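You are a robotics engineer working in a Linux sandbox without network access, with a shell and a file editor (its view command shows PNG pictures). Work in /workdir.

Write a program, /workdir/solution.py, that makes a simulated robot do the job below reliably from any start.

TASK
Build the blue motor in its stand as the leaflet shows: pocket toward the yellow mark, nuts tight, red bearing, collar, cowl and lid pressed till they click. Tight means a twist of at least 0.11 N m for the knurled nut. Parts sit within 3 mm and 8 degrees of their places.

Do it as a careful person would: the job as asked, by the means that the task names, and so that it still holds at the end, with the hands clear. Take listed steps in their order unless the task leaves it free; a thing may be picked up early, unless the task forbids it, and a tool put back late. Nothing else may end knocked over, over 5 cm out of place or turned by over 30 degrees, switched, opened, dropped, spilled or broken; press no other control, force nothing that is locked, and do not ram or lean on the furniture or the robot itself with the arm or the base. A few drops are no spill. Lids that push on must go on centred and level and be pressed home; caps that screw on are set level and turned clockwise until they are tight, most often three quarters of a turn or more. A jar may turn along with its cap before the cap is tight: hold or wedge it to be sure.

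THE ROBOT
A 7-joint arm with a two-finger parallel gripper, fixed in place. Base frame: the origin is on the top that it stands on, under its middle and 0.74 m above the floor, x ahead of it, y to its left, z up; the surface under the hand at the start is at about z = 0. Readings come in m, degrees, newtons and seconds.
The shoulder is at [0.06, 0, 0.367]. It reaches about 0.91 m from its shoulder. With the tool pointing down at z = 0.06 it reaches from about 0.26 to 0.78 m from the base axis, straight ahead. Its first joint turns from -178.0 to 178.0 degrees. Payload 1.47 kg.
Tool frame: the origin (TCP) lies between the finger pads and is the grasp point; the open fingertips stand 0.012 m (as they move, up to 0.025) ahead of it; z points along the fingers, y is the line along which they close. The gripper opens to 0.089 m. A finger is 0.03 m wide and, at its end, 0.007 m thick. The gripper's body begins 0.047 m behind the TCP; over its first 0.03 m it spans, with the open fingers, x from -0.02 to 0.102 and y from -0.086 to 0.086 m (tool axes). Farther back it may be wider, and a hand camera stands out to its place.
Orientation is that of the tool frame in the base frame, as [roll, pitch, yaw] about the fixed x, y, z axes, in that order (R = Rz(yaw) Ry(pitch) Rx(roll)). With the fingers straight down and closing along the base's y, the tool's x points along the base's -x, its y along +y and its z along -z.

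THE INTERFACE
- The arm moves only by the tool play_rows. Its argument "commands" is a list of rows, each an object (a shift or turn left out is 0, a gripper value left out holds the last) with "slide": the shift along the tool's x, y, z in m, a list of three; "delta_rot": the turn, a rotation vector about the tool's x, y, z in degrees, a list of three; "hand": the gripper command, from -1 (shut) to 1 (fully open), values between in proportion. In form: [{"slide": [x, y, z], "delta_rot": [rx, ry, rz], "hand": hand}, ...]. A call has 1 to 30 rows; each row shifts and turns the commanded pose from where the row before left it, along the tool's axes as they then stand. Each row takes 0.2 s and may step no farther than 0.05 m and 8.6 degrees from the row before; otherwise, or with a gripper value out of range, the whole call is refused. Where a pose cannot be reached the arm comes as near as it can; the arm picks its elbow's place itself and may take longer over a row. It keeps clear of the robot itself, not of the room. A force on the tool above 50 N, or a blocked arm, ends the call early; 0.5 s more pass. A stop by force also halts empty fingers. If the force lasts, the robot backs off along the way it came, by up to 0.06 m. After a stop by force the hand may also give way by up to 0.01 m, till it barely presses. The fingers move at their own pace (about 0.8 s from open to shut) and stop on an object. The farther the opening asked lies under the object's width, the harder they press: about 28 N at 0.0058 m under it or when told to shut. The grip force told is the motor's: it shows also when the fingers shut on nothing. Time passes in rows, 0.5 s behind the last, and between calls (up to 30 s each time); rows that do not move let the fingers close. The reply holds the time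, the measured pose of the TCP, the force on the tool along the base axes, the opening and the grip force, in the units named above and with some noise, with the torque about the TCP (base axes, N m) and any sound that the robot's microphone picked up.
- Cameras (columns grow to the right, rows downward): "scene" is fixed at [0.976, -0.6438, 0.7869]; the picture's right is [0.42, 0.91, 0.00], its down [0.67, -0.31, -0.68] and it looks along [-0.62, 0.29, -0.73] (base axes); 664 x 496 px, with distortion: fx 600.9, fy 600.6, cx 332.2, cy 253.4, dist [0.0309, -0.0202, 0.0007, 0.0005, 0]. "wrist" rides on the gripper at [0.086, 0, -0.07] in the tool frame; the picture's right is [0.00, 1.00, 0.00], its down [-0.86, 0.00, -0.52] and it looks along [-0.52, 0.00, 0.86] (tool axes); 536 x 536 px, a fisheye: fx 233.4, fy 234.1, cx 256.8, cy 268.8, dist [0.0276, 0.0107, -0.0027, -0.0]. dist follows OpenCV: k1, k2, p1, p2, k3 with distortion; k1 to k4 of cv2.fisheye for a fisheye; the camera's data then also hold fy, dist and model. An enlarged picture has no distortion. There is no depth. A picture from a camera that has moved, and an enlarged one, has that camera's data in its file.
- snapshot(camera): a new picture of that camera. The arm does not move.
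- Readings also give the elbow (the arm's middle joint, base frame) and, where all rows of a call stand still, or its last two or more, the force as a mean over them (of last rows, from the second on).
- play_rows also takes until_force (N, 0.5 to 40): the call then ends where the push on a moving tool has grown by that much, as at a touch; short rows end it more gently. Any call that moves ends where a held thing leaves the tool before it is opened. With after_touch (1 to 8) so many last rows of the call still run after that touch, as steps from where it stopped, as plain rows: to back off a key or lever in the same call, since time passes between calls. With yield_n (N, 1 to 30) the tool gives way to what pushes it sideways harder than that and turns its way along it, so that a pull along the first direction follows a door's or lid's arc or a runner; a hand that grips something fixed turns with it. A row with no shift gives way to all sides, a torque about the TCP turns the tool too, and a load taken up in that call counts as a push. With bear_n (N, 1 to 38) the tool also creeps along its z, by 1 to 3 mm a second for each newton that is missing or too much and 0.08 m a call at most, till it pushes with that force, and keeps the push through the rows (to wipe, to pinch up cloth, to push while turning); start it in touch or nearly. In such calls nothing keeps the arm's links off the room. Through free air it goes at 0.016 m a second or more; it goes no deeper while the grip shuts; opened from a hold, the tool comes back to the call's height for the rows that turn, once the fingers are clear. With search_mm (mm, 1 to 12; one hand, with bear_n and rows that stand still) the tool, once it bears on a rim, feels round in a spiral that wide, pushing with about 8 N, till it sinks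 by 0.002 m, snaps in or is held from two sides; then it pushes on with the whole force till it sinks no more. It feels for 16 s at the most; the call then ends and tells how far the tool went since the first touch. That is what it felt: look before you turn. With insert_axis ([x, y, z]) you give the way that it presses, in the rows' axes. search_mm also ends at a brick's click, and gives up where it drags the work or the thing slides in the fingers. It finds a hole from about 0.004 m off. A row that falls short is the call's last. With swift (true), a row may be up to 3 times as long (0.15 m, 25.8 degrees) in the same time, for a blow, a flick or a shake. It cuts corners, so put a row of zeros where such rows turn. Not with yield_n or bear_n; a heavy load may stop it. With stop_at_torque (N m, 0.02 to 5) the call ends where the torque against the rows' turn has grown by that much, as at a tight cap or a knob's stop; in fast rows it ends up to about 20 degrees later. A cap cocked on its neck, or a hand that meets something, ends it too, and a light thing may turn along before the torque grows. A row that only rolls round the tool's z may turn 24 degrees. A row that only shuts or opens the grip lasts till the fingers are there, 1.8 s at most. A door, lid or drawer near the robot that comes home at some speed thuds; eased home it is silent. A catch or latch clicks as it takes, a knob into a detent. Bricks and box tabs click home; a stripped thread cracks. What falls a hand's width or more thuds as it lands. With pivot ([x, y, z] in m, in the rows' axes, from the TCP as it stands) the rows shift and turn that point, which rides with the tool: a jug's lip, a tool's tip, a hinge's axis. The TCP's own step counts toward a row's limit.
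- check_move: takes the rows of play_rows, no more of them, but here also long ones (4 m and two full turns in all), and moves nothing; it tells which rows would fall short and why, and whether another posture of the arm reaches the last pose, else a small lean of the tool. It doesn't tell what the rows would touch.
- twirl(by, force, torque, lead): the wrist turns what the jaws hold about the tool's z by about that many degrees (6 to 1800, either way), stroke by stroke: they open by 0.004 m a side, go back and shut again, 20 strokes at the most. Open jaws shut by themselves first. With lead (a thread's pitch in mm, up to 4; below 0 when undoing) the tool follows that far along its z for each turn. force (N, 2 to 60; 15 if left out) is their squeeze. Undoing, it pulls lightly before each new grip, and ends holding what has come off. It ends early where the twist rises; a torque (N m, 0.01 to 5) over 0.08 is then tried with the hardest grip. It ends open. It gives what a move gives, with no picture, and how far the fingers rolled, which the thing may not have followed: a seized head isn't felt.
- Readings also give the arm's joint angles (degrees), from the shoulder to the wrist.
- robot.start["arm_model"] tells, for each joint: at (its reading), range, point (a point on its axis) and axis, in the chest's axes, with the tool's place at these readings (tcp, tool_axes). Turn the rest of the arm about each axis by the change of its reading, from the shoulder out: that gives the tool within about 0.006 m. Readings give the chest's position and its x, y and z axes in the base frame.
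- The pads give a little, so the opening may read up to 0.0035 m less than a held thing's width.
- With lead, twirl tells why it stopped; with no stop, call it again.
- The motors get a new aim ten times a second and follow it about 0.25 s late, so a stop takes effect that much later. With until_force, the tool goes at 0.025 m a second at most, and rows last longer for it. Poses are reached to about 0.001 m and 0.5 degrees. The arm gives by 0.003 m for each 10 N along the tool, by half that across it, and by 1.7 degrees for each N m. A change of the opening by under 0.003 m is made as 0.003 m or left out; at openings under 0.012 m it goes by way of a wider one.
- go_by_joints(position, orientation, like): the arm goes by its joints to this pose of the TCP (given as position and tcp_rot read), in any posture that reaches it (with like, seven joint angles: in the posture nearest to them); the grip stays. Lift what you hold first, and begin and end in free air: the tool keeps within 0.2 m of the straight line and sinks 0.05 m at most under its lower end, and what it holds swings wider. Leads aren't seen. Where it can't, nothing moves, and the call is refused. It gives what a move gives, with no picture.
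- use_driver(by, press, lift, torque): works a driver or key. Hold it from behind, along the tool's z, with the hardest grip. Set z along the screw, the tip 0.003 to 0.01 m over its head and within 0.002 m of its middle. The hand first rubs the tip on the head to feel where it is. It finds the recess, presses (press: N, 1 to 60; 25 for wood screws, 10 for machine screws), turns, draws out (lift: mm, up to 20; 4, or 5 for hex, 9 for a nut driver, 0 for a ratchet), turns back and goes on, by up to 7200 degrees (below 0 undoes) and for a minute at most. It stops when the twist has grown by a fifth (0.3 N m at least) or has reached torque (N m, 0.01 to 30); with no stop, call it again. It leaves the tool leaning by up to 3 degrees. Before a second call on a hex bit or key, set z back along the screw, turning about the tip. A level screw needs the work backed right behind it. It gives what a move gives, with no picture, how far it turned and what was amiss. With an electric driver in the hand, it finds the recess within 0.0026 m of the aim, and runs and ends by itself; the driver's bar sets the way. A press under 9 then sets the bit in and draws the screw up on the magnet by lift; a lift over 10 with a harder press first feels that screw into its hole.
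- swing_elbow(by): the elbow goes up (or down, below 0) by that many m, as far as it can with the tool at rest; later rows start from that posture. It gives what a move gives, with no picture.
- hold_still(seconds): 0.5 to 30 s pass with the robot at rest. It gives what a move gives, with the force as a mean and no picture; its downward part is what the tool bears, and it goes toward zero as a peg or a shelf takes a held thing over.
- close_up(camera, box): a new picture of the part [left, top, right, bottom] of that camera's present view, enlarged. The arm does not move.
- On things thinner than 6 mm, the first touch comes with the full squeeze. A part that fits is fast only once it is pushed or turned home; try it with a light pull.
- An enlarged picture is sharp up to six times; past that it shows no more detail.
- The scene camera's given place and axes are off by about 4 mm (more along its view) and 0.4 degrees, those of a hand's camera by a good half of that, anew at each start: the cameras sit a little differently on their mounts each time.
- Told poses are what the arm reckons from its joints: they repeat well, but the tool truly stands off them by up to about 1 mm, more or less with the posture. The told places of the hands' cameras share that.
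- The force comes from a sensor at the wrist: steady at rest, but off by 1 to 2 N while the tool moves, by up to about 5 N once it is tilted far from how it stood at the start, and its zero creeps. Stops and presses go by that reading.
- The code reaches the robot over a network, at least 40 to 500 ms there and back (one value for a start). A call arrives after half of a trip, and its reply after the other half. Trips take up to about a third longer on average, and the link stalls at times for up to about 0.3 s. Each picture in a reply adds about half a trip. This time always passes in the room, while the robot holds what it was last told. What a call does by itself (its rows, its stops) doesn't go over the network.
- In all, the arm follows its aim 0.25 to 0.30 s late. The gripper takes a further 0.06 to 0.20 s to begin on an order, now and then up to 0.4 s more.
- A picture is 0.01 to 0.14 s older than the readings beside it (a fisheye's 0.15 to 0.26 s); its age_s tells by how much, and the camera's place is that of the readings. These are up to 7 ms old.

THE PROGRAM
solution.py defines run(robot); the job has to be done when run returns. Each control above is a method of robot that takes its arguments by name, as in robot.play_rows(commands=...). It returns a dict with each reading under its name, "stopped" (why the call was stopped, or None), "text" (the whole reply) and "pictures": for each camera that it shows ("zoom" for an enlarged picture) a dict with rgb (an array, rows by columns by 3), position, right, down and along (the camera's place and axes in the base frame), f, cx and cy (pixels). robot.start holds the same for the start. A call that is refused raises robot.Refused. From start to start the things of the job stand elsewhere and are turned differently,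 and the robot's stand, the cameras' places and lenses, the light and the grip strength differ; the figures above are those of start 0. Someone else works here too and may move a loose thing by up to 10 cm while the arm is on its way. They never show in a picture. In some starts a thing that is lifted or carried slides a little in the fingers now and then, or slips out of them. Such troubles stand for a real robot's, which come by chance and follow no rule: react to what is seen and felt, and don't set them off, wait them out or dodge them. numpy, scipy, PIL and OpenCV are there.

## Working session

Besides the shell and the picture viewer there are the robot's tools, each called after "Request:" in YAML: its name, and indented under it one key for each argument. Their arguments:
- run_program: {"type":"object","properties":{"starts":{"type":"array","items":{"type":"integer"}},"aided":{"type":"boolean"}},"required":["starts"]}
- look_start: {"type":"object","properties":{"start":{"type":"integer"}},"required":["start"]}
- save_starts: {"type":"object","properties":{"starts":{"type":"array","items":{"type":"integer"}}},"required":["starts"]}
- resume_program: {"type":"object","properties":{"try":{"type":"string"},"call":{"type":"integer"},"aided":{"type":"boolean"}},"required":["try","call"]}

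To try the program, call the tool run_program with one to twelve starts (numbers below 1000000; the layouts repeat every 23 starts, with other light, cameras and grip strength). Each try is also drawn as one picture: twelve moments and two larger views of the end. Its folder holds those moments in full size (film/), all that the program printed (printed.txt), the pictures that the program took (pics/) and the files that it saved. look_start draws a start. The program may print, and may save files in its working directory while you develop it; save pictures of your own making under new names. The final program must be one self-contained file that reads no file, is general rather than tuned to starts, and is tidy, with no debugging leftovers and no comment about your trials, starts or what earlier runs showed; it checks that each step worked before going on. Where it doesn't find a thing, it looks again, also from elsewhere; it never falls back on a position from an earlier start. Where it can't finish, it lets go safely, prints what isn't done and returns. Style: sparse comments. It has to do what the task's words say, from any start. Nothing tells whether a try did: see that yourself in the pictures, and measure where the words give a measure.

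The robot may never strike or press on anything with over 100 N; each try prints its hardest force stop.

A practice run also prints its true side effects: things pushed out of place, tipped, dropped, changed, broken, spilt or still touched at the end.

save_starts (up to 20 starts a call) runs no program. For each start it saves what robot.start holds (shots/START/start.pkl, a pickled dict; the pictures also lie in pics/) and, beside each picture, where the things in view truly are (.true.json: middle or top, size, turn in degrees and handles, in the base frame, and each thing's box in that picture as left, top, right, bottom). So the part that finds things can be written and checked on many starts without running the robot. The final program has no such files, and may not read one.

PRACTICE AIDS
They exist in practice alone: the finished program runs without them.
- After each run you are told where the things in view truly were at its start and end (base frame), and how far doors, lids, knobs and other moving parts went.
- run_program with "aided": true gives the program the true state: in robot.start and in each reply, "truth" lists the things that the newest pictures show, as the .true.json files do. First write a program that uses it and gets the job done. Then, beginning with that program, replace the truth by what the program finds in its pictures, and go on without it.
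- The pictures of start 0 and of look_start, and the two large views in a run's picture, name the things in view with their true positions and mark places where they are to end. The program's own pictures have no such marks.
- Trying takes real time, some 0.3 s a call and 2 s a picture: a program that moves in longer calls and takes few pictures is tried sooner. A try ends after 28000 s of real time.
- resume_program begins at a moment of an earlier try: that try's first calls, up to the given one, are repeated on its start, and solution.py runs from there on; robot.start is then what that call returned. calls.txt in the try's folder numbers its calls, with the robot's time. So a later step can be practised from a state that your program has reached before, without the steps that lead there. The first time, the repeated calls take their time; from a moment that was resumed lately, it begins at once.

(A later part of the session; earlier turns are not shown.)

```bash
cd /workdir && cat src/e_parts.py src/i_bench.py
```

```text
def post(radius, top, x=0.0, y=0.0, half=0.0):
    """Solids are rows of x, y, yaw, half sides, corner radius and top."""
    return np.array([x * MM, y * MM, 0, half * MM, half * MM, radius * MM, top * MM])


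def placed_solids(solids, p, yaw):
    solids = np.array(solids)
    solids[:, :2] = solids[:, :2] @ turn("z", yaw)[:2, :2].T + p[:2]
    return solids + [0, 0, yaw, 0, 0, 0, p[2]]


@dataclass(eq=False)
class Kind:
    """A part's drawing. It is gripped across width, with the fingertips tips above its foot.

    Where it matters, the hand's heading is the part's turn plus across, give or take whole periods.
    The drawing of a part that has fallen over names its upright kind.
    """
    name: str
    radius: float
    height: float
    width: float
    tips: float
    edges: list
    solids: list = None
    period: float = 0.0
    across: float = 0.0
    upright: "Kind" = None

    def __post_init__(self):
        self.solids = self.solids or [post(self.radius, self.height)]
        sizes = np.array([self.radius, self.height, self.width, self.tips])
        self.radius, self.height, self.width, self.tips = sizes * MM
        self.grip = (self.tips + self.height) / 2
        self.edges = np.vstack(self.edges)
        self.family = self.upright or self


def lying(kind, profile, marks=()):
    """A round part on its side, its foot toward its turn. profile gives its radius from one height to another."""
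    half, thick = kind.height / MM / 2, max(r for _, _, r in profile)
    grip = next(r for low, high, r in profile if low < half < high)
    foot, head = profile[0][2], profile[-1][2]
    edges = [side(half, -0.8 * r, 0.8 * r, thick, NOT_GREEN, (a,)) for r, a in ((foot, 0), (head, 180))]
    solids = []
    for low, high, r in profile:
        for s in (-1, 1):
            edges.append(side(r, s * (half - low - 1), s * (half - high + 1), thick, NOT_GREEN, (180 + 90 * s,)))
        solids.append(np.array([half - (low + high) / 2, 0, 0, (high - low) / 2, r, 0, thick + r]) * MM)
    return Kind(kind.name, np.hypot(half, foot), 2 * thick, 2 * grip, 1, [*edges, *marks], solids, 360, upright=kind)


ROD = 26.5
POCKET_OUT = 49.5
DRIVE = Kind("drive end shield", 45, 79, 80, 58,
             [circle(7.6, 4, DARK), circle(14.7, 12.2, ANY), side(31.85, -20, 20, 9, LIGHT)],
             [post(0, 12, half=32), *(post(5, 79, *c) for c in corners(ROD))], period=90, across=45)
RED_BEARING = Kind("red bearing", 13, 8, 26, 2,
                   [circle(10.63, 8, RED), circle(7.14, 8, less(RED)), circle(5.22, 8, DARK)])
STATOR = Kind("stator", 64, 50, 62, 34,
              [circle(31, 50, BLUE), circle(28.6, 50, DARK), circle(17.2, 38.3, DARK),
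               circle(13.1, 31, DARK, y=-POCKET_OUT), circle(15.1, 31, ANY, y=-POCKET_OUT)],
              [post(31.5, 50), post(15, 31, y=-POCKET_OUT)], period=90)
ROTOR = Kind("rotor", 16.5, 128, 8, 88, [circle(15.0, 78.5, LIGHT), circle(1.4, 128, LIGHT, count=24)],
             [post(16.5, 80), post(5, 128)])
SPACER = Kind("spacer", 7.5, 7, 15, 1.5, [circle(7.25, 6.5, ANY), circle(4.5, 6.5, DARK)])
GREEN_BEARING = Kind("green bearing", 11, 7, 22, 1.5,
                     [circle(8.8, 7, GREEN), circle(6.07, 7, less(GREEN)), circle(4.17, 7, DARK)])
SHIELD = Kind("fan end shield", 45, 17, 64, 3.5,
              [circle(5.13, 17, DARK), side(31.85, -28, 28, 10.7, LIGHT),
               *(circle(3.6, 10.7, DARK, *c, 30) for c in corners(ROD))],
              [post(0, 11, half=32), post(26, 14), post(13, 17)], period=90)
NUT = Kind("knurled nut", 8, 14, 15.9, 6, [circle(7.4, 14, BRASS), circle(2.7, 14, DARK)])
FAN = Kind("fan", 22.5, 12.5, 44, 1, [circle(3.2, 12.4, DARK), circle(22.5, 1.7, LIGHT)])
COLLAR = Kind("collar", 7.5, 8, 14.8, 2, [circle(7.5, 7.5, WARM), circle(3.18, 7.5, DARK)])
COWL = Kind("cowl", 28.5, 36, 57, 20, [*(circle(r, 36.3, LIGHT) for r in (11.6, 16.6, 21.5)),
                                        *(circle(r, 36.3, DARK) for r in (14.3, 19.3, 24.3))])
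CAPACITOR = Kind("capacitor", 13, 44, 22, 32, [circle(8, 44.2, LIGHT), circle(11, 41.3, YELLOW)])
LID = Kind("lid", 15, 18, 30, 7, [circle(14, 18, ANY), circle(15, 17, ANY)])
KINDS = (DRIVE, RED_BEARING, STATOR, ROTOR, SPACER, GREEN_BEARING, SHIELD, NUT, FAN, COLLAR, COWL, CAPACITOR, LID)
LYING_ROTOR = lying(ROTOR, [(0, 42, 4.3), (42, 48, 5.7), (48, 80, 16.5), (80, 106, 3.4), (106, 128, 2.6)])
LYING_NUT = lying(NUT, [(0, 3.3, 5.9), (3.3, 14, 7.95)],
                  [side(3.7, s * 6.5, s * 7.5, 8, NOT_GREEN, (0, 0)) for s in (-1, 1)])
COUNTERSINK = circle(3.8, 14, DARK)
UPTURNED_NUT = Kind(NUT.name, 8, 14, 15.9, 1, [circle(7.7, 10.7, BRASS), COUNTERSINK], upright=NUT)
LYING_SPACER, LYING_COLLAR = lying(SPACER, [(0, 7, 7.5)]), lying(COLLAR, [(0, 8, 7.4)])
LYING_CAPACITOR = lying(CAPACITOR, [(0, 41, 11), (42, 44, 8.5)], [side(15.5, -7, 7, 21, YELLOW, (0, 0, 0))])
TWINS = {NUT: COLLAR, COLLAR: NUT}  # alike in glare; the fingers tell them apart
MOTOR = Kind("motor", 64, 145, 0, 0, [circle(1, 0, ANY)],
             [post(3, 120, half=32), post(29, 146), post(15, 100, y=-POCKET_OUT)])
REST = Kind("rotor rest", 56, 48, 80, 0, [side(29.8, -25, 25, 48, WARM), circle(7.4, 48, DARK)],
            [post(0, 8, half=40), post(0, 49, half=30)], period=90)
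STAND = Kind("stand", 93, 49, 0, 0,
             [circle(12, 40, DARK), side(39.85, -14, 14, 40, WARM), side(65.7, -45, 45, 5.2, BLUE),
              *(circle(5, 10, LIGHT, *c, 24) for c in corners(56))],
             [post(0, 6, half=66), post(0, 49, half=40), *(post(6, 11, *c) for c in corners(56))], period=360)
SHAFT_TIP = Kind("shaft", 4, 138, 0, 0, [circle(1.4, 138, LIGHT, count=24)])
POCKET = Kind("pocket", 15, 31, 30, 25, [circle(13.1, 31, DARK), circle(15.1, 31, ANY)])
PLATE = 0.006
ROBOT_SOLIDS = np.array([[0, 0.047, 0, 0.137, 0.173, 0, 0.1], [*SHOULDER[:2], 0, 0, 0, 0.065, 0.42]])


@dataclass(eq=False)
class Part:
    """A part with the middle of its foot at p.

    One that was dropped may rest on another thing. Then lean is its rotation vector, and p lies under its grip.
    """
    kind: Kind
    p: np.ndarray
    yaw: float = 0.0
    sure: float = 1.0
    lean: tuple = ()
    dropped: bool = False
    doubts: int = 0
    misses: list = field(default_factory=list)

    @property
    def trust(self):
        return self.sure - 0.2 * self.doubts

    @property
    def axes(self):
        tipped = Rotation.from_rotvec([*self.lean, 0], degrees=True).as_matrix() if self.lean else np.eye(3)
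        return tipped @ turn("z", self.yaw)

    @property
    def under_foot(self):
        return at_height(self.p - self.kind.grip * self.axes[:, 2], self.p[2])

    def lay(self, edges):
        axes = self.axes
        return placed(edges, self.under_foot + min(self.kind.radius, 0.036) * np.hypot(*axes[:2, 2]) * UP, axes)

    @property
    def edges(self):
        return self.lay(self.kind.edges)

    @property
    def solids(self):
        return placed_solids(self.kind.solids, self.p, self.yaw)

    @property
    def footprint(self):
        cells = Grid(self.p, 0.07, 0.07, 0.004, self.yaw).points(self.p[2] + MM).reshape(-1, 3)
        return cells[solid_distance(self.solids, cells) < 0.002]


def best_place(view, part, span, cell, turns=(0,)):
    """The part, shifted and turned to where its edges stand out most."""
    shifts = Grid(part.p, span, span, cell).points(part.p[2]).reshape(-1, 1, 3)
    best = (-np.inf, part)
    for yaw in part.yaw + np.array(turns if part.kind.period else (0,)):
        trial = np.repeat(placed(part.kind.edges[::2], 0, turn("z", yaw))[None], len(shifts), 0)
        trial[..., :3] += shifts
        strength = edge_strength(view, trial, 0.7 * cell)
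        if strength.max() > best[0]:
            best = (strength.max(), Part(part.kind, shifts[strength.argmax(), 0], yaw))
    return best[1]


def fit_place(views, part):
    """The part where its drawing lies on the pictures' edges; sure is the share that does."""
    def scene(x):
        grown = np.hstack([edges[:, :3] + 0.5 * MM * np.tanh(2 * x[4]) * edges[:, 3:6], edges[:, 3:]])
        return [(view, Part(part.kind, x[:3] * MM, x[3], lean=tuple(x[5:])).lay(grown)) for view in views]

    edges = part.kind.edges
    prior = np.r_[0, 0, 0.3 if len(views) > 1 else 100, 0.05 if part.kind.period else 100, 1, [0.02] * len(part.lean)]
    x, quality = fit_edges(scene, np.r_[part.p / MM, part.yaw, 0, part.lean], prior=prior)
    return Part(part.kind, at_height(x * MM, part.p[2]), x[3], quality, tuple(x[5:]))


def fit_leaning(view, flat):
    """The part as it rests on some other thing, where that fits the picture clearly better than flat."""
    tipped = [replace(flat, lean=tuple(angle * toward(a)[:2])) for angle in (8, 18) for a in range(0, 360, 45)]
    fits = (fit_place([view], replace(part, p=2 * part.p - part.under_foot)) for part in tipped)
    best = max(fits, key=lambda part: part.sure)
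    return best if 4 < np.hypot(*best.lean) < 40 and best.sure > flat.sure + 0.15 else flat
CARRY = 0.025
TALL = (DRIVE, STATOR, ROTOR, COWL, CAPACITOR)


@dataclass
class Held:
    """A part in the hand: its foot in the tool frame, and its turn against the hand's heading."""
    kind: Kind
    foot: np.ndarray
    yaw: float
    grasp: Grasp


class Bench:
    """Knows what stands where, and picks up and sets down loose parts."""

    def __init__(self, robot):
        self.arm = Arm(robot)
        self.eye = Eye(self.arm)
        self.loose, self.built = [], []
        self.held = None
        self.fallen = set()

    def wanted(self, kind):
        if kind.upright:
            return self.wanted(kind.upright) * (kind.upright in self.fallen)
        return (4 if kind is NUT else 1) - sum(part.kind is kind for part in [*self.built, self.held] if part)

    def known(self, kind):
        """The surest sightings of a kind, as many as are still wanted."""
        parts = [part for part in self.loose if kind in (part.kind, part.kind.family) and part.sure]
        return sorted(parts, key=lambda part: -part.trust)[:self.wanted(kind)]

    def standing(self):
        return [part for part in self.loose
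                if part in self.known(part.kind) or part.sure > 0.55 and self.wanted(part.kind)]

    def room(self, *without):
        return self.fixed.plus(part for part in self.standing() + self.built if part not in without)

    def go(self, *goals, step=0.04):
        """Moves through free air, in stages: the elbow drifts aside on the way, fastest when the arm is folded."""
        way = self.arm.way(goals, step)
        while way:
            n = np.searchsorted(np.cumsum([6 * step + ramp(stretch(pose), 0.28, 0.16) for pose in way]), 2.7) + 1
            stage, way = way[:n], way[n:]
            if not self.arm.follow(stage):
                raise Blocked(f"the arm was stopped: {self.arm.stopped}")
            if way:
                self.arm.raise_elbow()
        self.arm.settle()

    def way_over(self, goal):
        return self.arm.pose.at(max(TRAVEL, self.arm.p[2])), goal.at(max(TRAVEL, goal.p[2]))

    def travel(self, goal):
        """Up, across and down to goal, with an empty hand."""
        if abs(self.arm.reply["joint angles"][2]) > 80:  # the first and third joints are wound up against each other
            az = azimuth(self.arm.p)
            free = Pose(at_height(SHOULDER + 0.42 * toward(az), 0.33), az)
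            self.arm.move(*self.way_over(free))
            self.arm.go_by_joints(free)
        self.go(*self.way_over(goal))
        self.arm.raise_elbow()
        if goal.p[2] < TRAVEL:
            self.go(goal)

    def spots(self, half_y, cell):
        """Places on the bench that the hand reaches well."""
        spots = Grid(self.stand, 0.33, half_y, cell, self.yaw).points(0).reshape(-1, 3)
        radius = np.linalg.norm(spots[:, :2] - SHOULDER[:2], axis=1)
        return spots[(radius > 0.27) & (radius < 0.66) & (np.linalg.norm(spots - self.stand, axis=1) > 0.11)]

    def detour(self, goal, room):
        """A pose on the way to goal that keeps the held part over bare bench, above all where it rises or sinks."""
        start, held = self.arm.pose, self.held

        def hazard(poses):
            feet = np.array([pose.p + pose.axes @ held.foot for pose in poses]) * [1, 1, 0]
            gaps = [room.distance(feet + z * UP) - min(held.kind.radius, 0.045) for z in (MM, 0.04)]
            return ramp(np.array(gaps), 0.01, -0.005).sum(0).mean()

        def cost(via):
            legs = sum(apart(end.p, via.p) * (1 + 8 * (end.p + end.axes @ held.foot)[2])
                       * (0.25 + hazard(end.way_to(via.at(end.p[2]), 0.02))) for end in (start, goal))
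            return legs + 2 * abs(goal.p[2] - start.p[2]) * hazard([via])

        roll, tilt = (start.roll + goal.roll) / 2, (start.tilt + goal.tilt) / 2
        vias = [Pose(at_height(p, start.p[2]), azimuth(p) + roll, tilt) for p in self.spots(0.15, 0.03)]
        vias = [via for via in vias if reachable(via, 0.19) and reachable(via.at(max(goal.p[2], start.p[2]) + 0.05))
                and apart(start.p, via.p) + apart(via.p, goal.p) < apart(start.p, goal.p) + 0.2]
        return min([start, goal.at(start.p[2]), *vias], key=cost)

    def carry(self, goal, slack=0.0):
        """Takes the held part to goal, no higher than what stands in the way asks for."""
        arm, held, room = self.arm, self.held, self.room()
        disc = Grid([0, 0], 0.07, 0.07, 0.005).points(0).reshape(-1, 3)
        disc = disc[np.linalg.norm(disc, axis=1) <= held.kind.radius]
        load = held.foot + np.vstack([disc, np.linspace(0, held.kind.height * UP, 12)]) @ goal.axes
        heights = -(goal.axes @ held.foot)[2] + np.arange(CARRY, 0.17, 0.01)

        def lowest(pose):
            clear = (z for z in heights if room.clearance(pose.at(z), arm.opening, arm.opening, load) > 0.014)
            return next(clear, heights[-1])

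        via = self.detour(goal, room)
        out, on = [arm.pose, *arm.pose.way_to(via, 0.015)], [via, *via.way_to(goal.at(via.p[2]), 0.015)]
        z = [max(lowest(pose), arm.p[2]) for pose in out] + [max(lowest(pose), goal.p[2]) for pose in on]
        z = np.minimum(np.maximum.accumulate(z), np.maximum.accumulate(z[::-1])[::-1]) + slack
        way = out + on
        steps = [pose.at(max(z[k:k + 2])) for k in range(len(way) - 1) for pose in way[k:k + 2]]
        self.go(*steps, goal.shifted(slack * UP), step=0.017)

    def align(self, goal):
        """Takes out what a long move has left over."""
        for _ in range(3):
            if np.linalg.norm(self.arm.p - goal.p) > 0.6 * MM or abs(wrap(self.arm.pose.heading - goal.heading)) > 0.6:
                self.go(goal)

    def find_stand(self):
        arm, eye = self.arm, self.eye
        grid = Grid([0.45, 0], 0.5, 0.75, 2 * MM)
        found = [c for picture in arm.robot.start["pictures"].values()
                 for c in stand_candidates(View(picture, colour_gain(picture["rgb"])), grid)]
        guesses = [xy for _, xy in sorted(found, key=lambda c: -c[0]) if 0.25 < apart(xy, SHOULDER) < 0.7]
< truncated lines 305-331 >
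...turn stand.sure > 0.5

    def sweep(self, middle, half_x, half_y, roll=0):
        az, r = azimuth(middle), np.clip(apart(middle, SHOULDER) - 0.04, 0.33, 0.64)
        self.travel(Pose(at_height(SHOULDER + r * toward(az), 0.33), az + roll))
        self.arm.rest()
        view = self.eye.sweep(middle, half_x, half_y, self.yaw)
        return view, Grid(middle, half_x + 0.04, half_y + 0.03, MM, self.yaw)

    def survey(self):
        sweeps = [self.sweep(self.stand + x * toward(self.yaw), 0.16, 0.235) for x in (-0.26, 0.02, 0.3)]
        self.top = stitched([sweeps[k][0] for k in (0, 2, 1)], Grid(self.stand, 0.5, 0.32, MM, self.yaw))
        leaflet, yaw, share = find_leaflet(self.top, self.stand, self.yaw)
        if share < 0.4:
            raise Trouble("the leaflet was not found")
        self.fixed = Room(np.vstack([ROBOT_SOLIDS, Part(STAND, self.stand, self.yaw).solids]), leaflet, yaw)
        for sweep in sweeps:
            self.chart(*sweep)
        for kind in LOOKS:
            self.search(kind, self.wanted(kind))

    def spot(self, view, grid, kinds=LOOKS):
        kinds = [kind for kind in kinds if self.wanted(kind)]
        return spot_parts(view, grid, kinds, self.fixed, self.built, self.fallen)

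    def chart(self, view, grid, kinds=LOOKS):
        """Enters what a view shows. Of two sightings in one place the surer one stays, unless one part fell there."""
        self.loose = [part for part in self.loose if self.wanted(part.kind)]
        for part in self.spot(view, grid, kinds):
            rivals = [old for old in self.loose
                      if (old.kind.family is part.kind.family or not (part.dropped or old.dropped))
                      and apart(old.p, part.p) < 0.4 * (old.kind.width + part.kind.width) + 0.002]
            same = [old for old in rivals if old.kind is part.kind and apart(old.p, part.p) < 0.004]
            if same:
                same[0].sure = max(same[0].sure, part.sure)
            elif all(old.trust < part.sure for old in rivals):
                surer = self.fixed.plus(self.built + [old for old in self.standing() if old.trust > part.sure])
                if part.dropped or surer.distance(part.p[None] + MM * UP)[0] > 0:
                    part.doubts += bool(part.kind in TALL or part.kind.upright) and in_line(view, part, surer)
                    self.loose = [old for old in self.loose if old not in rivals] + [part]

    def search(self, kind, count=1, near=None):
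        """Looks over the bench, from ever new places, till that many of a kind are known."""
        lines = ((-0.26, 0.02, 0.3), 0.1, 0), ((-0.26, 0.02, 0.3), -0.12, 0), ((-0.38, -0.12, 0.16, 0.4), 0.0, 70)
        spots = [(self.stand + turn("z", self.yaw) @ [x, y, 0], roll) for xs, y, roll in lines for x in xs]
        if near is not None:
            spots = [(near, 0), *sorted(spots, key=lambda spot: apart(spot[0], near) + spot[1])]
        for middle, roll in spots:
            if sum(part.trust > 0.3 for part in self.known(kind)) < count:
                self.chart(*self.sweep(middle, 0.14, 0.14, roll))

    def viewpoint(self, p):
        az, r = azimuth(p), apart(p, SHOULDER)
        if r > 0.33:
            return Pose(at_height(SHOULDER + np.clip(r - 0.085, 0.3, 0.68) * toward(az), TRAVEL), az)
        aside = -60 if toward(az + 90) @ toward(self.yaw + 90) > 0 else 60
        return Pose(at_height(SHOULDER + 0.29 * toward(az), TRAVEL), az + aside)

    def look_at(self, part, spare):
        self.arm.rest()
        return self.eye.look(part.edges, spare)

    def measure(self, part):
        """Looks at a part and its neighbours from above and corrects its place; one that is not there is struck off."""
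        self.travel(self.viewpoint(part.p))
        view = self.look_at(part, 0.015)
        seen = sight(view, part.kind, part.under_foot, part.dropped)
        there = seen.sure > max(0.3, (0.55 if part.kind.upright else 0.4) - 0.1 * part.doubts * part.dropped)
        if there:
            part.p, part.yaw, part.lean = seen.p, seen.yaw, seen.lean
            part.sure = part.sure if seen.sure > 0.6 else min(part.sure, seen.sure)
            if part.kind is NUT and edge_strength(view, part.lay(COUNTERSINK)[None], 0.3 * MM)[0] > 0.7:
                self.fallen.add(NUT)
                part.kind, part.sure = UPTURNED_NUT, 1.0
        else:
            part.sure, part.doubts = 0.0, part.doubts + 1
        self.chart(self.eye.look(part.p[None], 0.085), Grid(part.p, 0.11, 0.11, MM))
        half_x, half_y = np.abs(part.p - self.stand)[:2] / 2 + 0.15
        self.chart(self.eye.wide(), Grid((part.p + self.stand) / 2, half_x, half_y, 2 * MM), TALL)
        return view if there and part in self.loose else None

    def lift(self, part, grasp, first_view):
        """Grips a part; False if it has moved, is out of reach or was missed."""
        arm, kind = self.arm, part.kind
        over = grasp.pose.shifted((kind.height - kind.tips + 0.03) * UP)
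        if not arm.can_reach(*self.way_over(over), grasp.pose):
            part.misses.append((grasp.pose, np.inf))
            return False
        part.misses.append((grasp.pose, 2))
        self.travel(over)
        arm.grip(grasp.opening)
        views = [first_view] if kind.upright else [first_view, self.look_at(part, 0.008)]
        if fit_place(views[-1:], part).sure < 0.25:
            part.doubts += 1
            return False
        seen = fit_place(views, part)
        pose = grasp.following(part, seen)
        part.p, part.yaw = seen.p, seen.yaw
        self.align(pose.at(over.p[2]))
        if not arm.move(pose, step=0.003, until_force=8):
            if arm.p[2] > pose.p[2] + 1.5 * MM:
                return False
            self.go(arm.pose.shifted(MM * UP))
        arm.grip(0)
        arm.rest()
        if abs(arm.opening - grasp.width) > (0.75 if kind.family in TWINS else 4.5) * MM:
            part.doubts += 1
            if kind in TWINS and abs(arm.opening - TWINS[kind].width) < 0.5 * MM:
                part.kind, part.sure, part.doubts = TWINS[kind], 1.0, 0
            arm.grip(grasp.opening)
            return False
        yaw = part.yaw - arm.pose.heading
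        squared = wrap(yaw, 90) if kind is SHIELD else 0.0
        self.held = Held(kind, (part.p - arm.p) @ arm.axes * [1, 0, 1], yaw - squared, grasp)
        arm.holding = arm.opening
        self.loose.remove(part)
        return True

    def holding_at(self, foot, heading):
        """The pose that brings the held part's foot to this place."""
        tilt = self.held.grasp.pose.tilt
        return Pose(foot - Pose(foot, heading, tilt).axes @ self.held.foot, heading, tilt)

    @property
    def foot(self):
        return self.arm.p + self.arm.axes @ self.held.foot

    def let_go(self, gap=0.008):
        arm, held = self.arm, self.held
        part = Part(held.kind, self.foot, arm.pose.heading + held.yaw)
        self.held, arm.holding = None, 0.0
        arm.grip(held.grasp.width + gap)
        self.go(arm.pose.shifted((held.kind.height - held.kind.tips + 0.012) * UP), step=0.01)
        return part

    def is_bare(self, part):
        return colours(self.top.sample(self.top.project(part.footprint)[None]))["white"].mean() < 0.03

    def free_spots(self, part, grasp):
        """Bare places near a part where this grasp can set it down and a plain one can take it up later."""
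        kind = part.kind
        room = self.room(part).plus([Part(MOTOR, self.stand, self.yaw)])
        spots = self.spots(0.12 if kind is ROTOR else 0.18, 0.015)
        gap = np.minimum(room.distance(spots + MM * UP) - min(kind.radius, 0.04), 0.035)
        spots, cost = spots[gap > 0.006], (np.linalg.norm(spots - part.p, axis=1) - 15 * gap)[gap > 0.006]
        for spare, twists in ((0.014, (0,)), (0.01, (-30, 30, -60, 60, -90, 90)), (0.005, (0, -45, 45, -90, 90))):
            for spot, twist in product(spots[np.argsort(cost)], twists):
                spin = azimuth(spot) - azimuth(part.p) + twist
                there = Part(kind, spot, part.yaw + spin)
                pose = grasp.following(part, there)
                if reachable(pose, 0.19) and room.distance(there.footprint).min() > spare and self.is_bare(there) \
                        and self.room(part).clearance(pose, grasp.width, grasp.opening) > spare / 2 \
                        and plan_grasp(there, room, True, self.suits(there), spare / 2):
                    yield spot, pose.heading

    def suits(self, part):
        """The stator has to be held so that the last joint can turn its pocket to the mark."""
        spin = self.yaw - part.yaw - azimuth(self.stand)
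        return lambda heading: part.kind is not STATOR or abs(wrap(heading + spin)) < MAX_ROLL

    def set_down(self, slack=0.0):
        """Puts the held part, whose height in the hand is known to within slack, on a free spot."""
        arm, held = self.arm, self.held
        part = Part(held.kind, self.foot, arm.pose.heading + held.yaw)
        grasp = replace(held.grasp, pose=self.holding_at(self.foot, arm.pose.heading))
        for spot, heading in self.free_spots(part, grasp):
            over = self.holding_at(spot + 0.012 * UP, heading)
            if arm.can_reach(arm.pose.shifted(0.03 * UP), over):
                self.carry(over, slack)
                arm.move(over.shifted(-(0.013 + slack) * UP), step=0.0012, until_force=3)
                self.loose.append(self.let_go())
                self.loose[-1].p[2] = 0
                return
        raise Trouble(f"there is no room to set the {held.kind.name} down")

    def quarter_turn(self):
        """Turns the fallen part in the hand toward its foot and lets it down, as far as the hand can."""
        arm, held = self.arm, self.held
        kind = LYING_NUT if held.kind is UPTURNED_NUT else held.kind.upright
        pose = replace(arm.pose, tilt=held.grasp.pose.tilt - np.copysign(90, held.grasp.pose.tilt))
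        foot = pose.axes @ (held.foot + held.kind.height / 2 * UP @ arm.axes) - kind.height / 2 * UP
        foot[2] = min(foot[2], (hand_points(held.grasp.width, held.grasp.opening) @ pose.axes[2]).min() - 2.5 * MM)
        self.held = Held(kind, foot @ pose.axes, 180.0 * (pose.tilt > 0), replace(held.grasp, pose=pose))
        self.set_down()

    def fetch(self, part, view=None):
        """Brings a part to a free spot."""
        view = view or self.measure(part)
        grasp = view and plan_grasp(part, self.room(part), False)
        if grasp and next(self.free_spots(part, grasp), None) and self.lift(part, grasp, view):
            self.set_down(0.015 * part.dropped)

    def easiest_to_move(self, part, extra=()):
        """A part that no plain grasp can take, or a neighbour that hems it in."""
        def cost(other):
            grasp = plan_grasp(other, self.room(other), False)
            if grasp is None or other is part:
                return grasp.cost if grasp else np.inf
            room = self.room(part, other).plus(extra)
            return grasp.cost + (2 if plan_grasp(part, room, True, self.suits(part), 0.003) else
                                 15 if plan_grasp(part, room, False) else 30 + 100 * apart(part.p, other.p))

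        own = cost(part)
        near = [other for other in self.standing() if other.kind is not REST and apart(other.p, part.p) < 0.16]
        return part if own < 4 else min(near, key=cost)

    def choose(self, kind, near):
        """A part of this kind. One that is not found may lie on its side or have been taken for its twin."""
        self.search(kind, near=near)
        if not self.known(kind):
            self.fallen.add(kind)
            self.search(kind, near=near)
        if not self.known(kind):
            twins = [part for part in self.loose if part.kind is TWINS.get(kind) and part.sure]
            if not twins:
                raise Trouble(f"the {kind.name} was not found")
            twin = min(twins, key=lambda part: part.trust)
            twin.kind, twin.sure = kind, 1.0
        return min(self.known(kind), key=lambda part: (len(part.misses), apart(part.p, self.stand)))

    def take(self, kind):
        last = None
        for _ in range(16):
            part = self.choose(kind, last)
            last, view = part.p, self.measure(part)
            if view is None:
                continue
            grasp = None if part.lean else plan_grasp(part, self.room(part), True, self.suits(part))
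            if grasp is None:
                other = self.easiest_to_move(part)
                part.doubts += part.sure < 0.6
                self.fetch(other, view if other is part else None)
            elif self.lift(part, grasp, view):
                if part.kind is kind:
                    return
                self.quarter_turn()
        raise Trouble(f"the {kind.name} could not be picked up")

    def hemmed_in(self):
        """Parts that the grown motor would keep the hand from taking at their turn."""
        motor = self.fixed.plus([Part(MOTOR, self.stand, self.yaw)])
        for k, kind in enumerate(KINDS[1:], 1):
            for part in self.known(kind):
                room = motor.plus(other for other in self.standing()
                                  if other is not part and other.kind not in KINDS[:k])
                if not (plan_grasp(part, room, True, self.suits(part), 0.003) if apart(part.p, self.stand) < 0.16
                        else plan_grasp(part, motor, False, margin=0.005)):
                    yield part

    def clear_stand(self):
        for _ in range(10):
            part = min(self.hemmed_in(), key=lambda part: len(part.misses), default=None)
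            if part is None:
                return
            self.fetch(self.easiest_to_move(part, [Part(MOTOR, self.stand, self.yaw)]))

    def start_over(self, trouble):
        """After a slip or a stop: frees the hand and looks for what has fallen."""
        arm = self.arm
        if isinstance(trouble, Slipped):
            lost, opening = self.foot, self.held.grasp.opening
            self.fallen.add(self.held.kind.family)
            self.held, arm.holding = None, 0.0
            arm.rest(1.5)
            if arm.opening > 0.002:  # it still hangs by a rod or a rim
                arm.move(arm.pose.at(0.03), step=0.003, until_force=4)
                arm.grip(max(arm.opening + 0.02, opening + 0.01))
            self.go(arm.pose.at(max(arm.p[2] + 0.02, TRAVEL)))
            self.chart(*self.sweep(at_height(lost, 0), 0.14, 0.14))
        elif trouble:
            arm.raise_elbow()
            if self.held:
                self.set_down()

    def withdraw(self):
        """Puts down what the hand still holds and takes the hand clear."""
        with suppress(Trouble):
            if self.held:
                self.set_down()
        self.arm.holding = 0.0
        if self.held:
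            self.arm.move(self.arm.pose.shifted(-self.foot[2] * UP), step=0.003, until_force=3)
            self.let_go()
        self.go(self.arm.pose.at(0.3))
```

```bash
cd /workdir && cat src/j_job.py
```

```text
@dataclass
class Seat:
    """Heights (mm) of a part's foot where it meets its place and where it rests, and the push that gets it there.

    The fingertips can go no lower than floor. A part that clicks is then pressed, with the fingers gap apart,
    till they stand at the height home.
    """
    entry: float
    rest: float
    push: float = 5
    presses: tuple = ()
    home: float = 0.0
    gap: float = 0.0
    floor: float = 0.0


FIRM = (15, 20, 25, 30, 34, 38)
SEATS = {
    DRIVE: Seat(49, 40, 8),
    RED_BEARING: Seat(52, 44, presses=FIRM, home=52.3, floor=53),
    STATOR: Seat(53, 49, 8),
    ROTOR: Seat(54, 10, 8),
    SPACER: Seat(138, 90, floor=93.6),
    GREEN_BEARING: Seat(138, 97),
    SHIELD: Seat(124, 96, 8),
    NUT: Seat(119, 111.7, 4),
    FAN: Seat(138, 114.7),
    COLLAR: Seat(138, 127, presses=FIRM, home=135.1, gap=0.0085),
    COWL: Seat(130, 107, presses=FIRM, home=142.8),
    CAPACITOR: Seat(80, 53),
    LID: Seat(97, 83, presses=(8, 11, 14, 17, 20), home=101.1),
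}
OUTBOARD = (POCKET, CAPACITOR, LID)
NUT_TOP, NUT_PITCH, NUT_TORQUE = 0.121, 0.8, 0.15


class Job(Bench):
    def __init__(self, robot):
        super().__init__(robot)
        self.done = []

    def build(self):
        self.persist(self.find_stand)
        self.frame = Part(DRIVE, self.stand, self.yaw)
        self.persist(self.survey)
        self.persist(self.clear_stand)
        for kind in KINDS:
            for _ in range(self.wanted(kind) + 2):
                if self.wanted(kind):
                    self.persist(self.put_in, kind)
                    self.persist(self.finish, self.built[-1])
            if self.wanted(kind):
                raise Trouble(f"the {kind.name} does not stay in its place")
            self.done.append(kind)

    def persist(self, step, *args):
        trouble = None
        for _ in range(7):
            try:
                self.start_over(trouble)
                return step(*args)
            except (Slipped, Blocked) as new:
                trouble = new
        raise trouble

    def place_of(self, kind):
        if kind is NUT:
            x, y = corners(ROD * MM)[(0, 2, 1, 3)[sum(part.kind is NUT for part in self.built)]]
            p = self.frame.p + turn("z", self.frame.yaw) @ [x, y, 0]
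        elif kind in OUTBOARD:
            p = self.pocket
        else:
            p = self.shaft if kind in (SPACER, GREEN_BEARING, FAN, COLLAR) else self.frame.p
        return at_height(p, SEATS[kind].rest * MM)

    def square_heading(self, offset=0.0):
        az = azimuth(self.stand)
        return az + wrap(self.frame.yaw - offset - az, 90)

    def heading_for(self, kind):
        if kind in OUTBOARD:
            outward = wrap(self.yaw - 90 - azimuth(self.stand))
            return azimuth(self.stand) + (outward if abs(outward) < 110 else wrap(outward, 180))
        if kind is STATOR:
            return self.yaw - self.held.yaw
        return self.square_heading(self.held.yaw if kind.period else 0.0)

    def put_in(self, kind):
        """Gets a part into its place, where it may also have dropped from the fingers."""
        if kind is CAPACITOR:
            self.straighten()
        try:
            heading = self.bring(kind)
            self.insert(self.place_of(kind), heading, SEATS[kind])
        except Slipped:
            if self.held.kind is not kind or apart(self.foot, self.place_of(kind)) > 0.006:
                raise
            self.arm.holding = 0.0
        self.built.append(Part(kind, self.place_of(kind), self.frame.yaw))

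    def finish(self, part):
        """Lets go of a part in its place, makes it fast and checks it. One that is not there counts as loose again."""
        kind = part.kind
        if kind is NUT:
            self.screw_down(part)
            return
        if self.held:
            self.let_go()
        if SEATS[kind].presses:
            self.press(part)
        if self.inspect(part) is None:
            self.fallen.add(kind)
            self.built.remove(part)
        elif kind in (STATOR, SHIELD):
            self.straighten()

    def bring(self, kind):
        """Holds a part over its place. One that has slid in the fingers is put down and gripped anew."""
        for regrips_left in (2, 1, 0):
            self.take(kind)
            self.arm.clicked, heading = False, self.heading_for(kind)
            first, sure = self.in_hand()
            self.carry(self.holding_at(at_height(self.place_of(kind), self.hover()), heading))
            self.arm.raise_elbow()
            last, still = self.in_hand()
            if np.linalg.norm(last - first) < 2 * MM and still > 0.6 * sure:
                self.held.foot += np.clip(last, -1.5 * MM, 1.5 * MM) * [0.5, 1, 0] * (still > 0.3)
                break
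            if regrips_left:
                self.fallen.add(kind)
                self.set_down(slack=0.035)
        return heading

    def hover(self):
        return max([0.05] + [part.p[2] + part.kind.height for part in self.built]) + 0.015

    def in_hand(self):
        """How far off its place in the tool frame the camera sees the held part, and how well."""
        arm, held = self.arm, self.held
        arm.rest()
        part = Part(held.kind, self.foot, arm.pose.heading + held.yaw)
        view = self.eye.look(part.edges, 0.008)
        seen = fit_place([view], best_place(view, part, 6 * MM, 0.75 * MM))
        return (seen.p - part.p) @ arm.axes, seen.sure

    def insert(self, place, heading, seat):
        """Lowers the held part into its place, feeling for it where it stops short."""
        arm, kind = self.arm, self.held.kind
        lowest = max(seat.rest * MM, seat.floor * MM - kind.tips)
        for _ in range(3):
            self.align(self.holding_at(at_height(place, self.foot[2]), heading))
            over = self.holding_at(at_height(place, (seat.entry + 3) * MM), heading)
            if arm.move(over, step=0.005, until_force=8):
                self.align(over)
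            arm.bear(seat.push, 2 + (self.foot[2] - lowest) / 0.014, yield_n=3)
            if self.foot[2] > lowest + 0.003:
                arm.bear(8, 1, search_mm=3)
                arm.bear(seat.push, 1 + max(0.0, self.foot[2] - lowest) / 0.014, yield_n=3)
            if self.foot[2] < lowest + 0.003:
                return
            self.go(arm.pose.at(over.p[2] + 0.005), step=0.005)
        raise Blocked(f"the {kind.name} does not go into its place")

    def touch(self, place, heading, height, gap=0.0):
        """Sets the fingertips down lightly on what stands at this place."""
        arm = self.arm
        over = Pose(at_height(place, height + 0.007 + tip_reach(gap)), heading)
        self.go(arm.pose.at(max(TRAVEL, arm.p[2])))
        arm.grip(gap)
        self.travel(over.shifted(0.015 * UP))
        self.align(over.shifted(0.015 * UP))
        if arm.move(over, step=0.004, until_force=4):
            self.align(over)
        arm.bear(4, 2.4, yield_n=3)

    def press(self, part):
        arm, seat = self.arm, SEATS[part.kind]
        for attempt in range(4):
            heading = self.heading_for(part.kind)
            if attempt % 2 and part.kind is COLLAR:
                heading -= np.copysign(90, wrap(heading - azimuth(self.stand)))
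            self.touch(part.p, heading, seat.home * MM + 0.002, seat.gap)
            for force in seat.presses:
                if not arm.clicked and arm.tips[2] / MM > seat.home - 3:
                    arm.bear(force, 2.4, yield_n=8)
            height = arm.tips[2] / MM - seat.home
            arm.bear(3, 1.6, yield_n=8)
            self.go(arm.pose.shifted(0.01 * UP), step=0.005)
            if height < (2.5 if arm.clicked else 0.3):
                return
            arm.clicked, part = False, self.inspect(part) or part
        raise Trouble(f"the {part.kind.name} does not click home")

    def straighten(self):
        """Turns the stator in its seat, by shutting the fingers on its pocket, till that faces the mark."""
        outward = -toward(self.yaw + 90)
        place = at_height(self.frame.p + POCKET_OUT * MM * outward, SEATS[STATOR].rest * MM)
        for tries_left in (2, 1, 0):
            seen = self.inspect(Part(POCKET, at_height(self.pocket, place[2])))
            if seen is None:
                raise Trouble("the pocket is not to be seen")
            off = abs((seen.p - place) @ toward(self.yaw))
            if off < (2 if tries_left else 5) * MM:
                return
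            pose = grasp_pose(place + 0.005 * outward, POCKET.width, POCKET.tips, self.heading_for(POCKET), 0, 0)
            self.travel(pose.at(TRAVEL))
            self.arm.grip(POCKET.width + 2 * off + 0.008)
            if tries_left and self.arm.move(pose, step=0.005, until_force=8):
                self.arm.grip(0)
                self.arm.grip(POCKET.width + 0.008)
                self.pocket = place
        raise Trouble("the pocket does not face the mark")

    def straddle(self, nut, tips):
        """Brings the open fingers round a nut on its rod, to where they end at the height tips (mm) when shut."""
        arm = self.arm
        arm.grip(NUT.width + 0.009)
        if apart(arm.p, nut.p) > 0.005:
            self.travel(Pose(at_height(nut.p, TRAVEL), self.square_heading()))
        pose = Pose(at_height(nut.p, tips * MM + tip_reach(NUT.width)), arm.pose.heading)
        arm.move(pose, step=0.004, until_force=8)
        self.align(pose.at(arm.p[2]))

    def screw_down(self, nut):
        """Twirls a nut till it stops twice at the torque, and feels that it has come all the way down."""
        arm = self.arm
        self.held, arm.holding = None, 0.0
        for _ in range(3):
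            self.straddle(nut, 118)
            arm.grip(0)
            there, stops = arm.opening > 0.7 * NUT.width, 0
            for tips in (118.5, 117.5, *[115.5] * 5):
                if there and stops < 2:
                    self.straddle(nut, tips)
                    rolled = arm.twirl(by=1800, lead=NUT_PITCH, torque=NUT_TORQUE, force=15)["fingers rolled"]
                    twist = re.search(r"([\d.]+) N m", arm.stopped)
                    tight = "rose to the torque" in arm.stopped or twist and float(twist[1]) > 0.125
                    stops = 0 if not tight else stops + 1 if abs(rolled) < 45 else 1
            arm.grip(NUT.width + 0.009)
            self.go(arm.pose.shifted(0.015 * UP), step=0.005)
            self.go(arm.pose.at(TRAVEL))
            arm.unwind()
            if not there:
                self.fallen.add(NUT)
                self.built.remove(nut)
                return
            self.touch(nut.p, self.square_heading(), NUT_TOP)
            height = arm.tips[2] - NUT_TOP
            self.go(arm.pose.shifted(0.01 * UP), step=0.005)
            if height < 0.0018 and stops == 2:
                return
        raise Trouble("a nut is not tight")

    def locate(self, kind, place, back):
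        """Where a part sits near this place, and the view of it from above."""
        part = Part(kind, place, self.yaw if kind is STATOR else self.frame.yaw)
        heading = self.heading_for(kind) if kind in OUTBOARD else self.square_heading()
        self.travel(self.eye.above(place - back * toward(heading), heading, TRAVEL))
        view = self.look_at(part, 0.008)
        return fit_place([view], best_place(view, part, 4 * MM, 0.75 * MM, range(-12, 13, 3))), view

    def inspect(self, fitted):
        """The part as it sits in its place, or None. The next ones' places are taken from it."""
        kind = fitted.kind
        for back in (0.0, 0.02, -0.015):
            part, view = self.locate(kind, fitted.p, back)
            if part.sure > 0.3:
                break
        else:
            return None
        if kind in (DRIVE, SHIELD):
            self.frame = part
        elif kind is RED_BEARING:
            self.frame.p = part.p
        elif kind is STATOR:
            self.pocket = part.p - POCKET_OUT * MM * toward(part.yaw + 90)
        elif kind in OUTBOARD:
            self.pocket = part.p
        if kind in (ROTOR, SPACER, SHIELD, FAN):
            tip = fit_place([view], best_place(view, Part(SHAFT_TIP, at_height(part.p, 0)), 2 * MM, 0.25 * MM))
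            self.shaft = tip.p if tip.sure > 0.6 else part.p
        return part


def run(robot):
    job = Job(robot)
    try:
        job.build()
    except Exception as trouble:
        print(f"Stopped: {trouble}. Not done:", ", ".join(kind.name for kind in KINDS if kind not in job.done))
    with suppress(Trouble, robot.Refused):
        job.withdraw()
```

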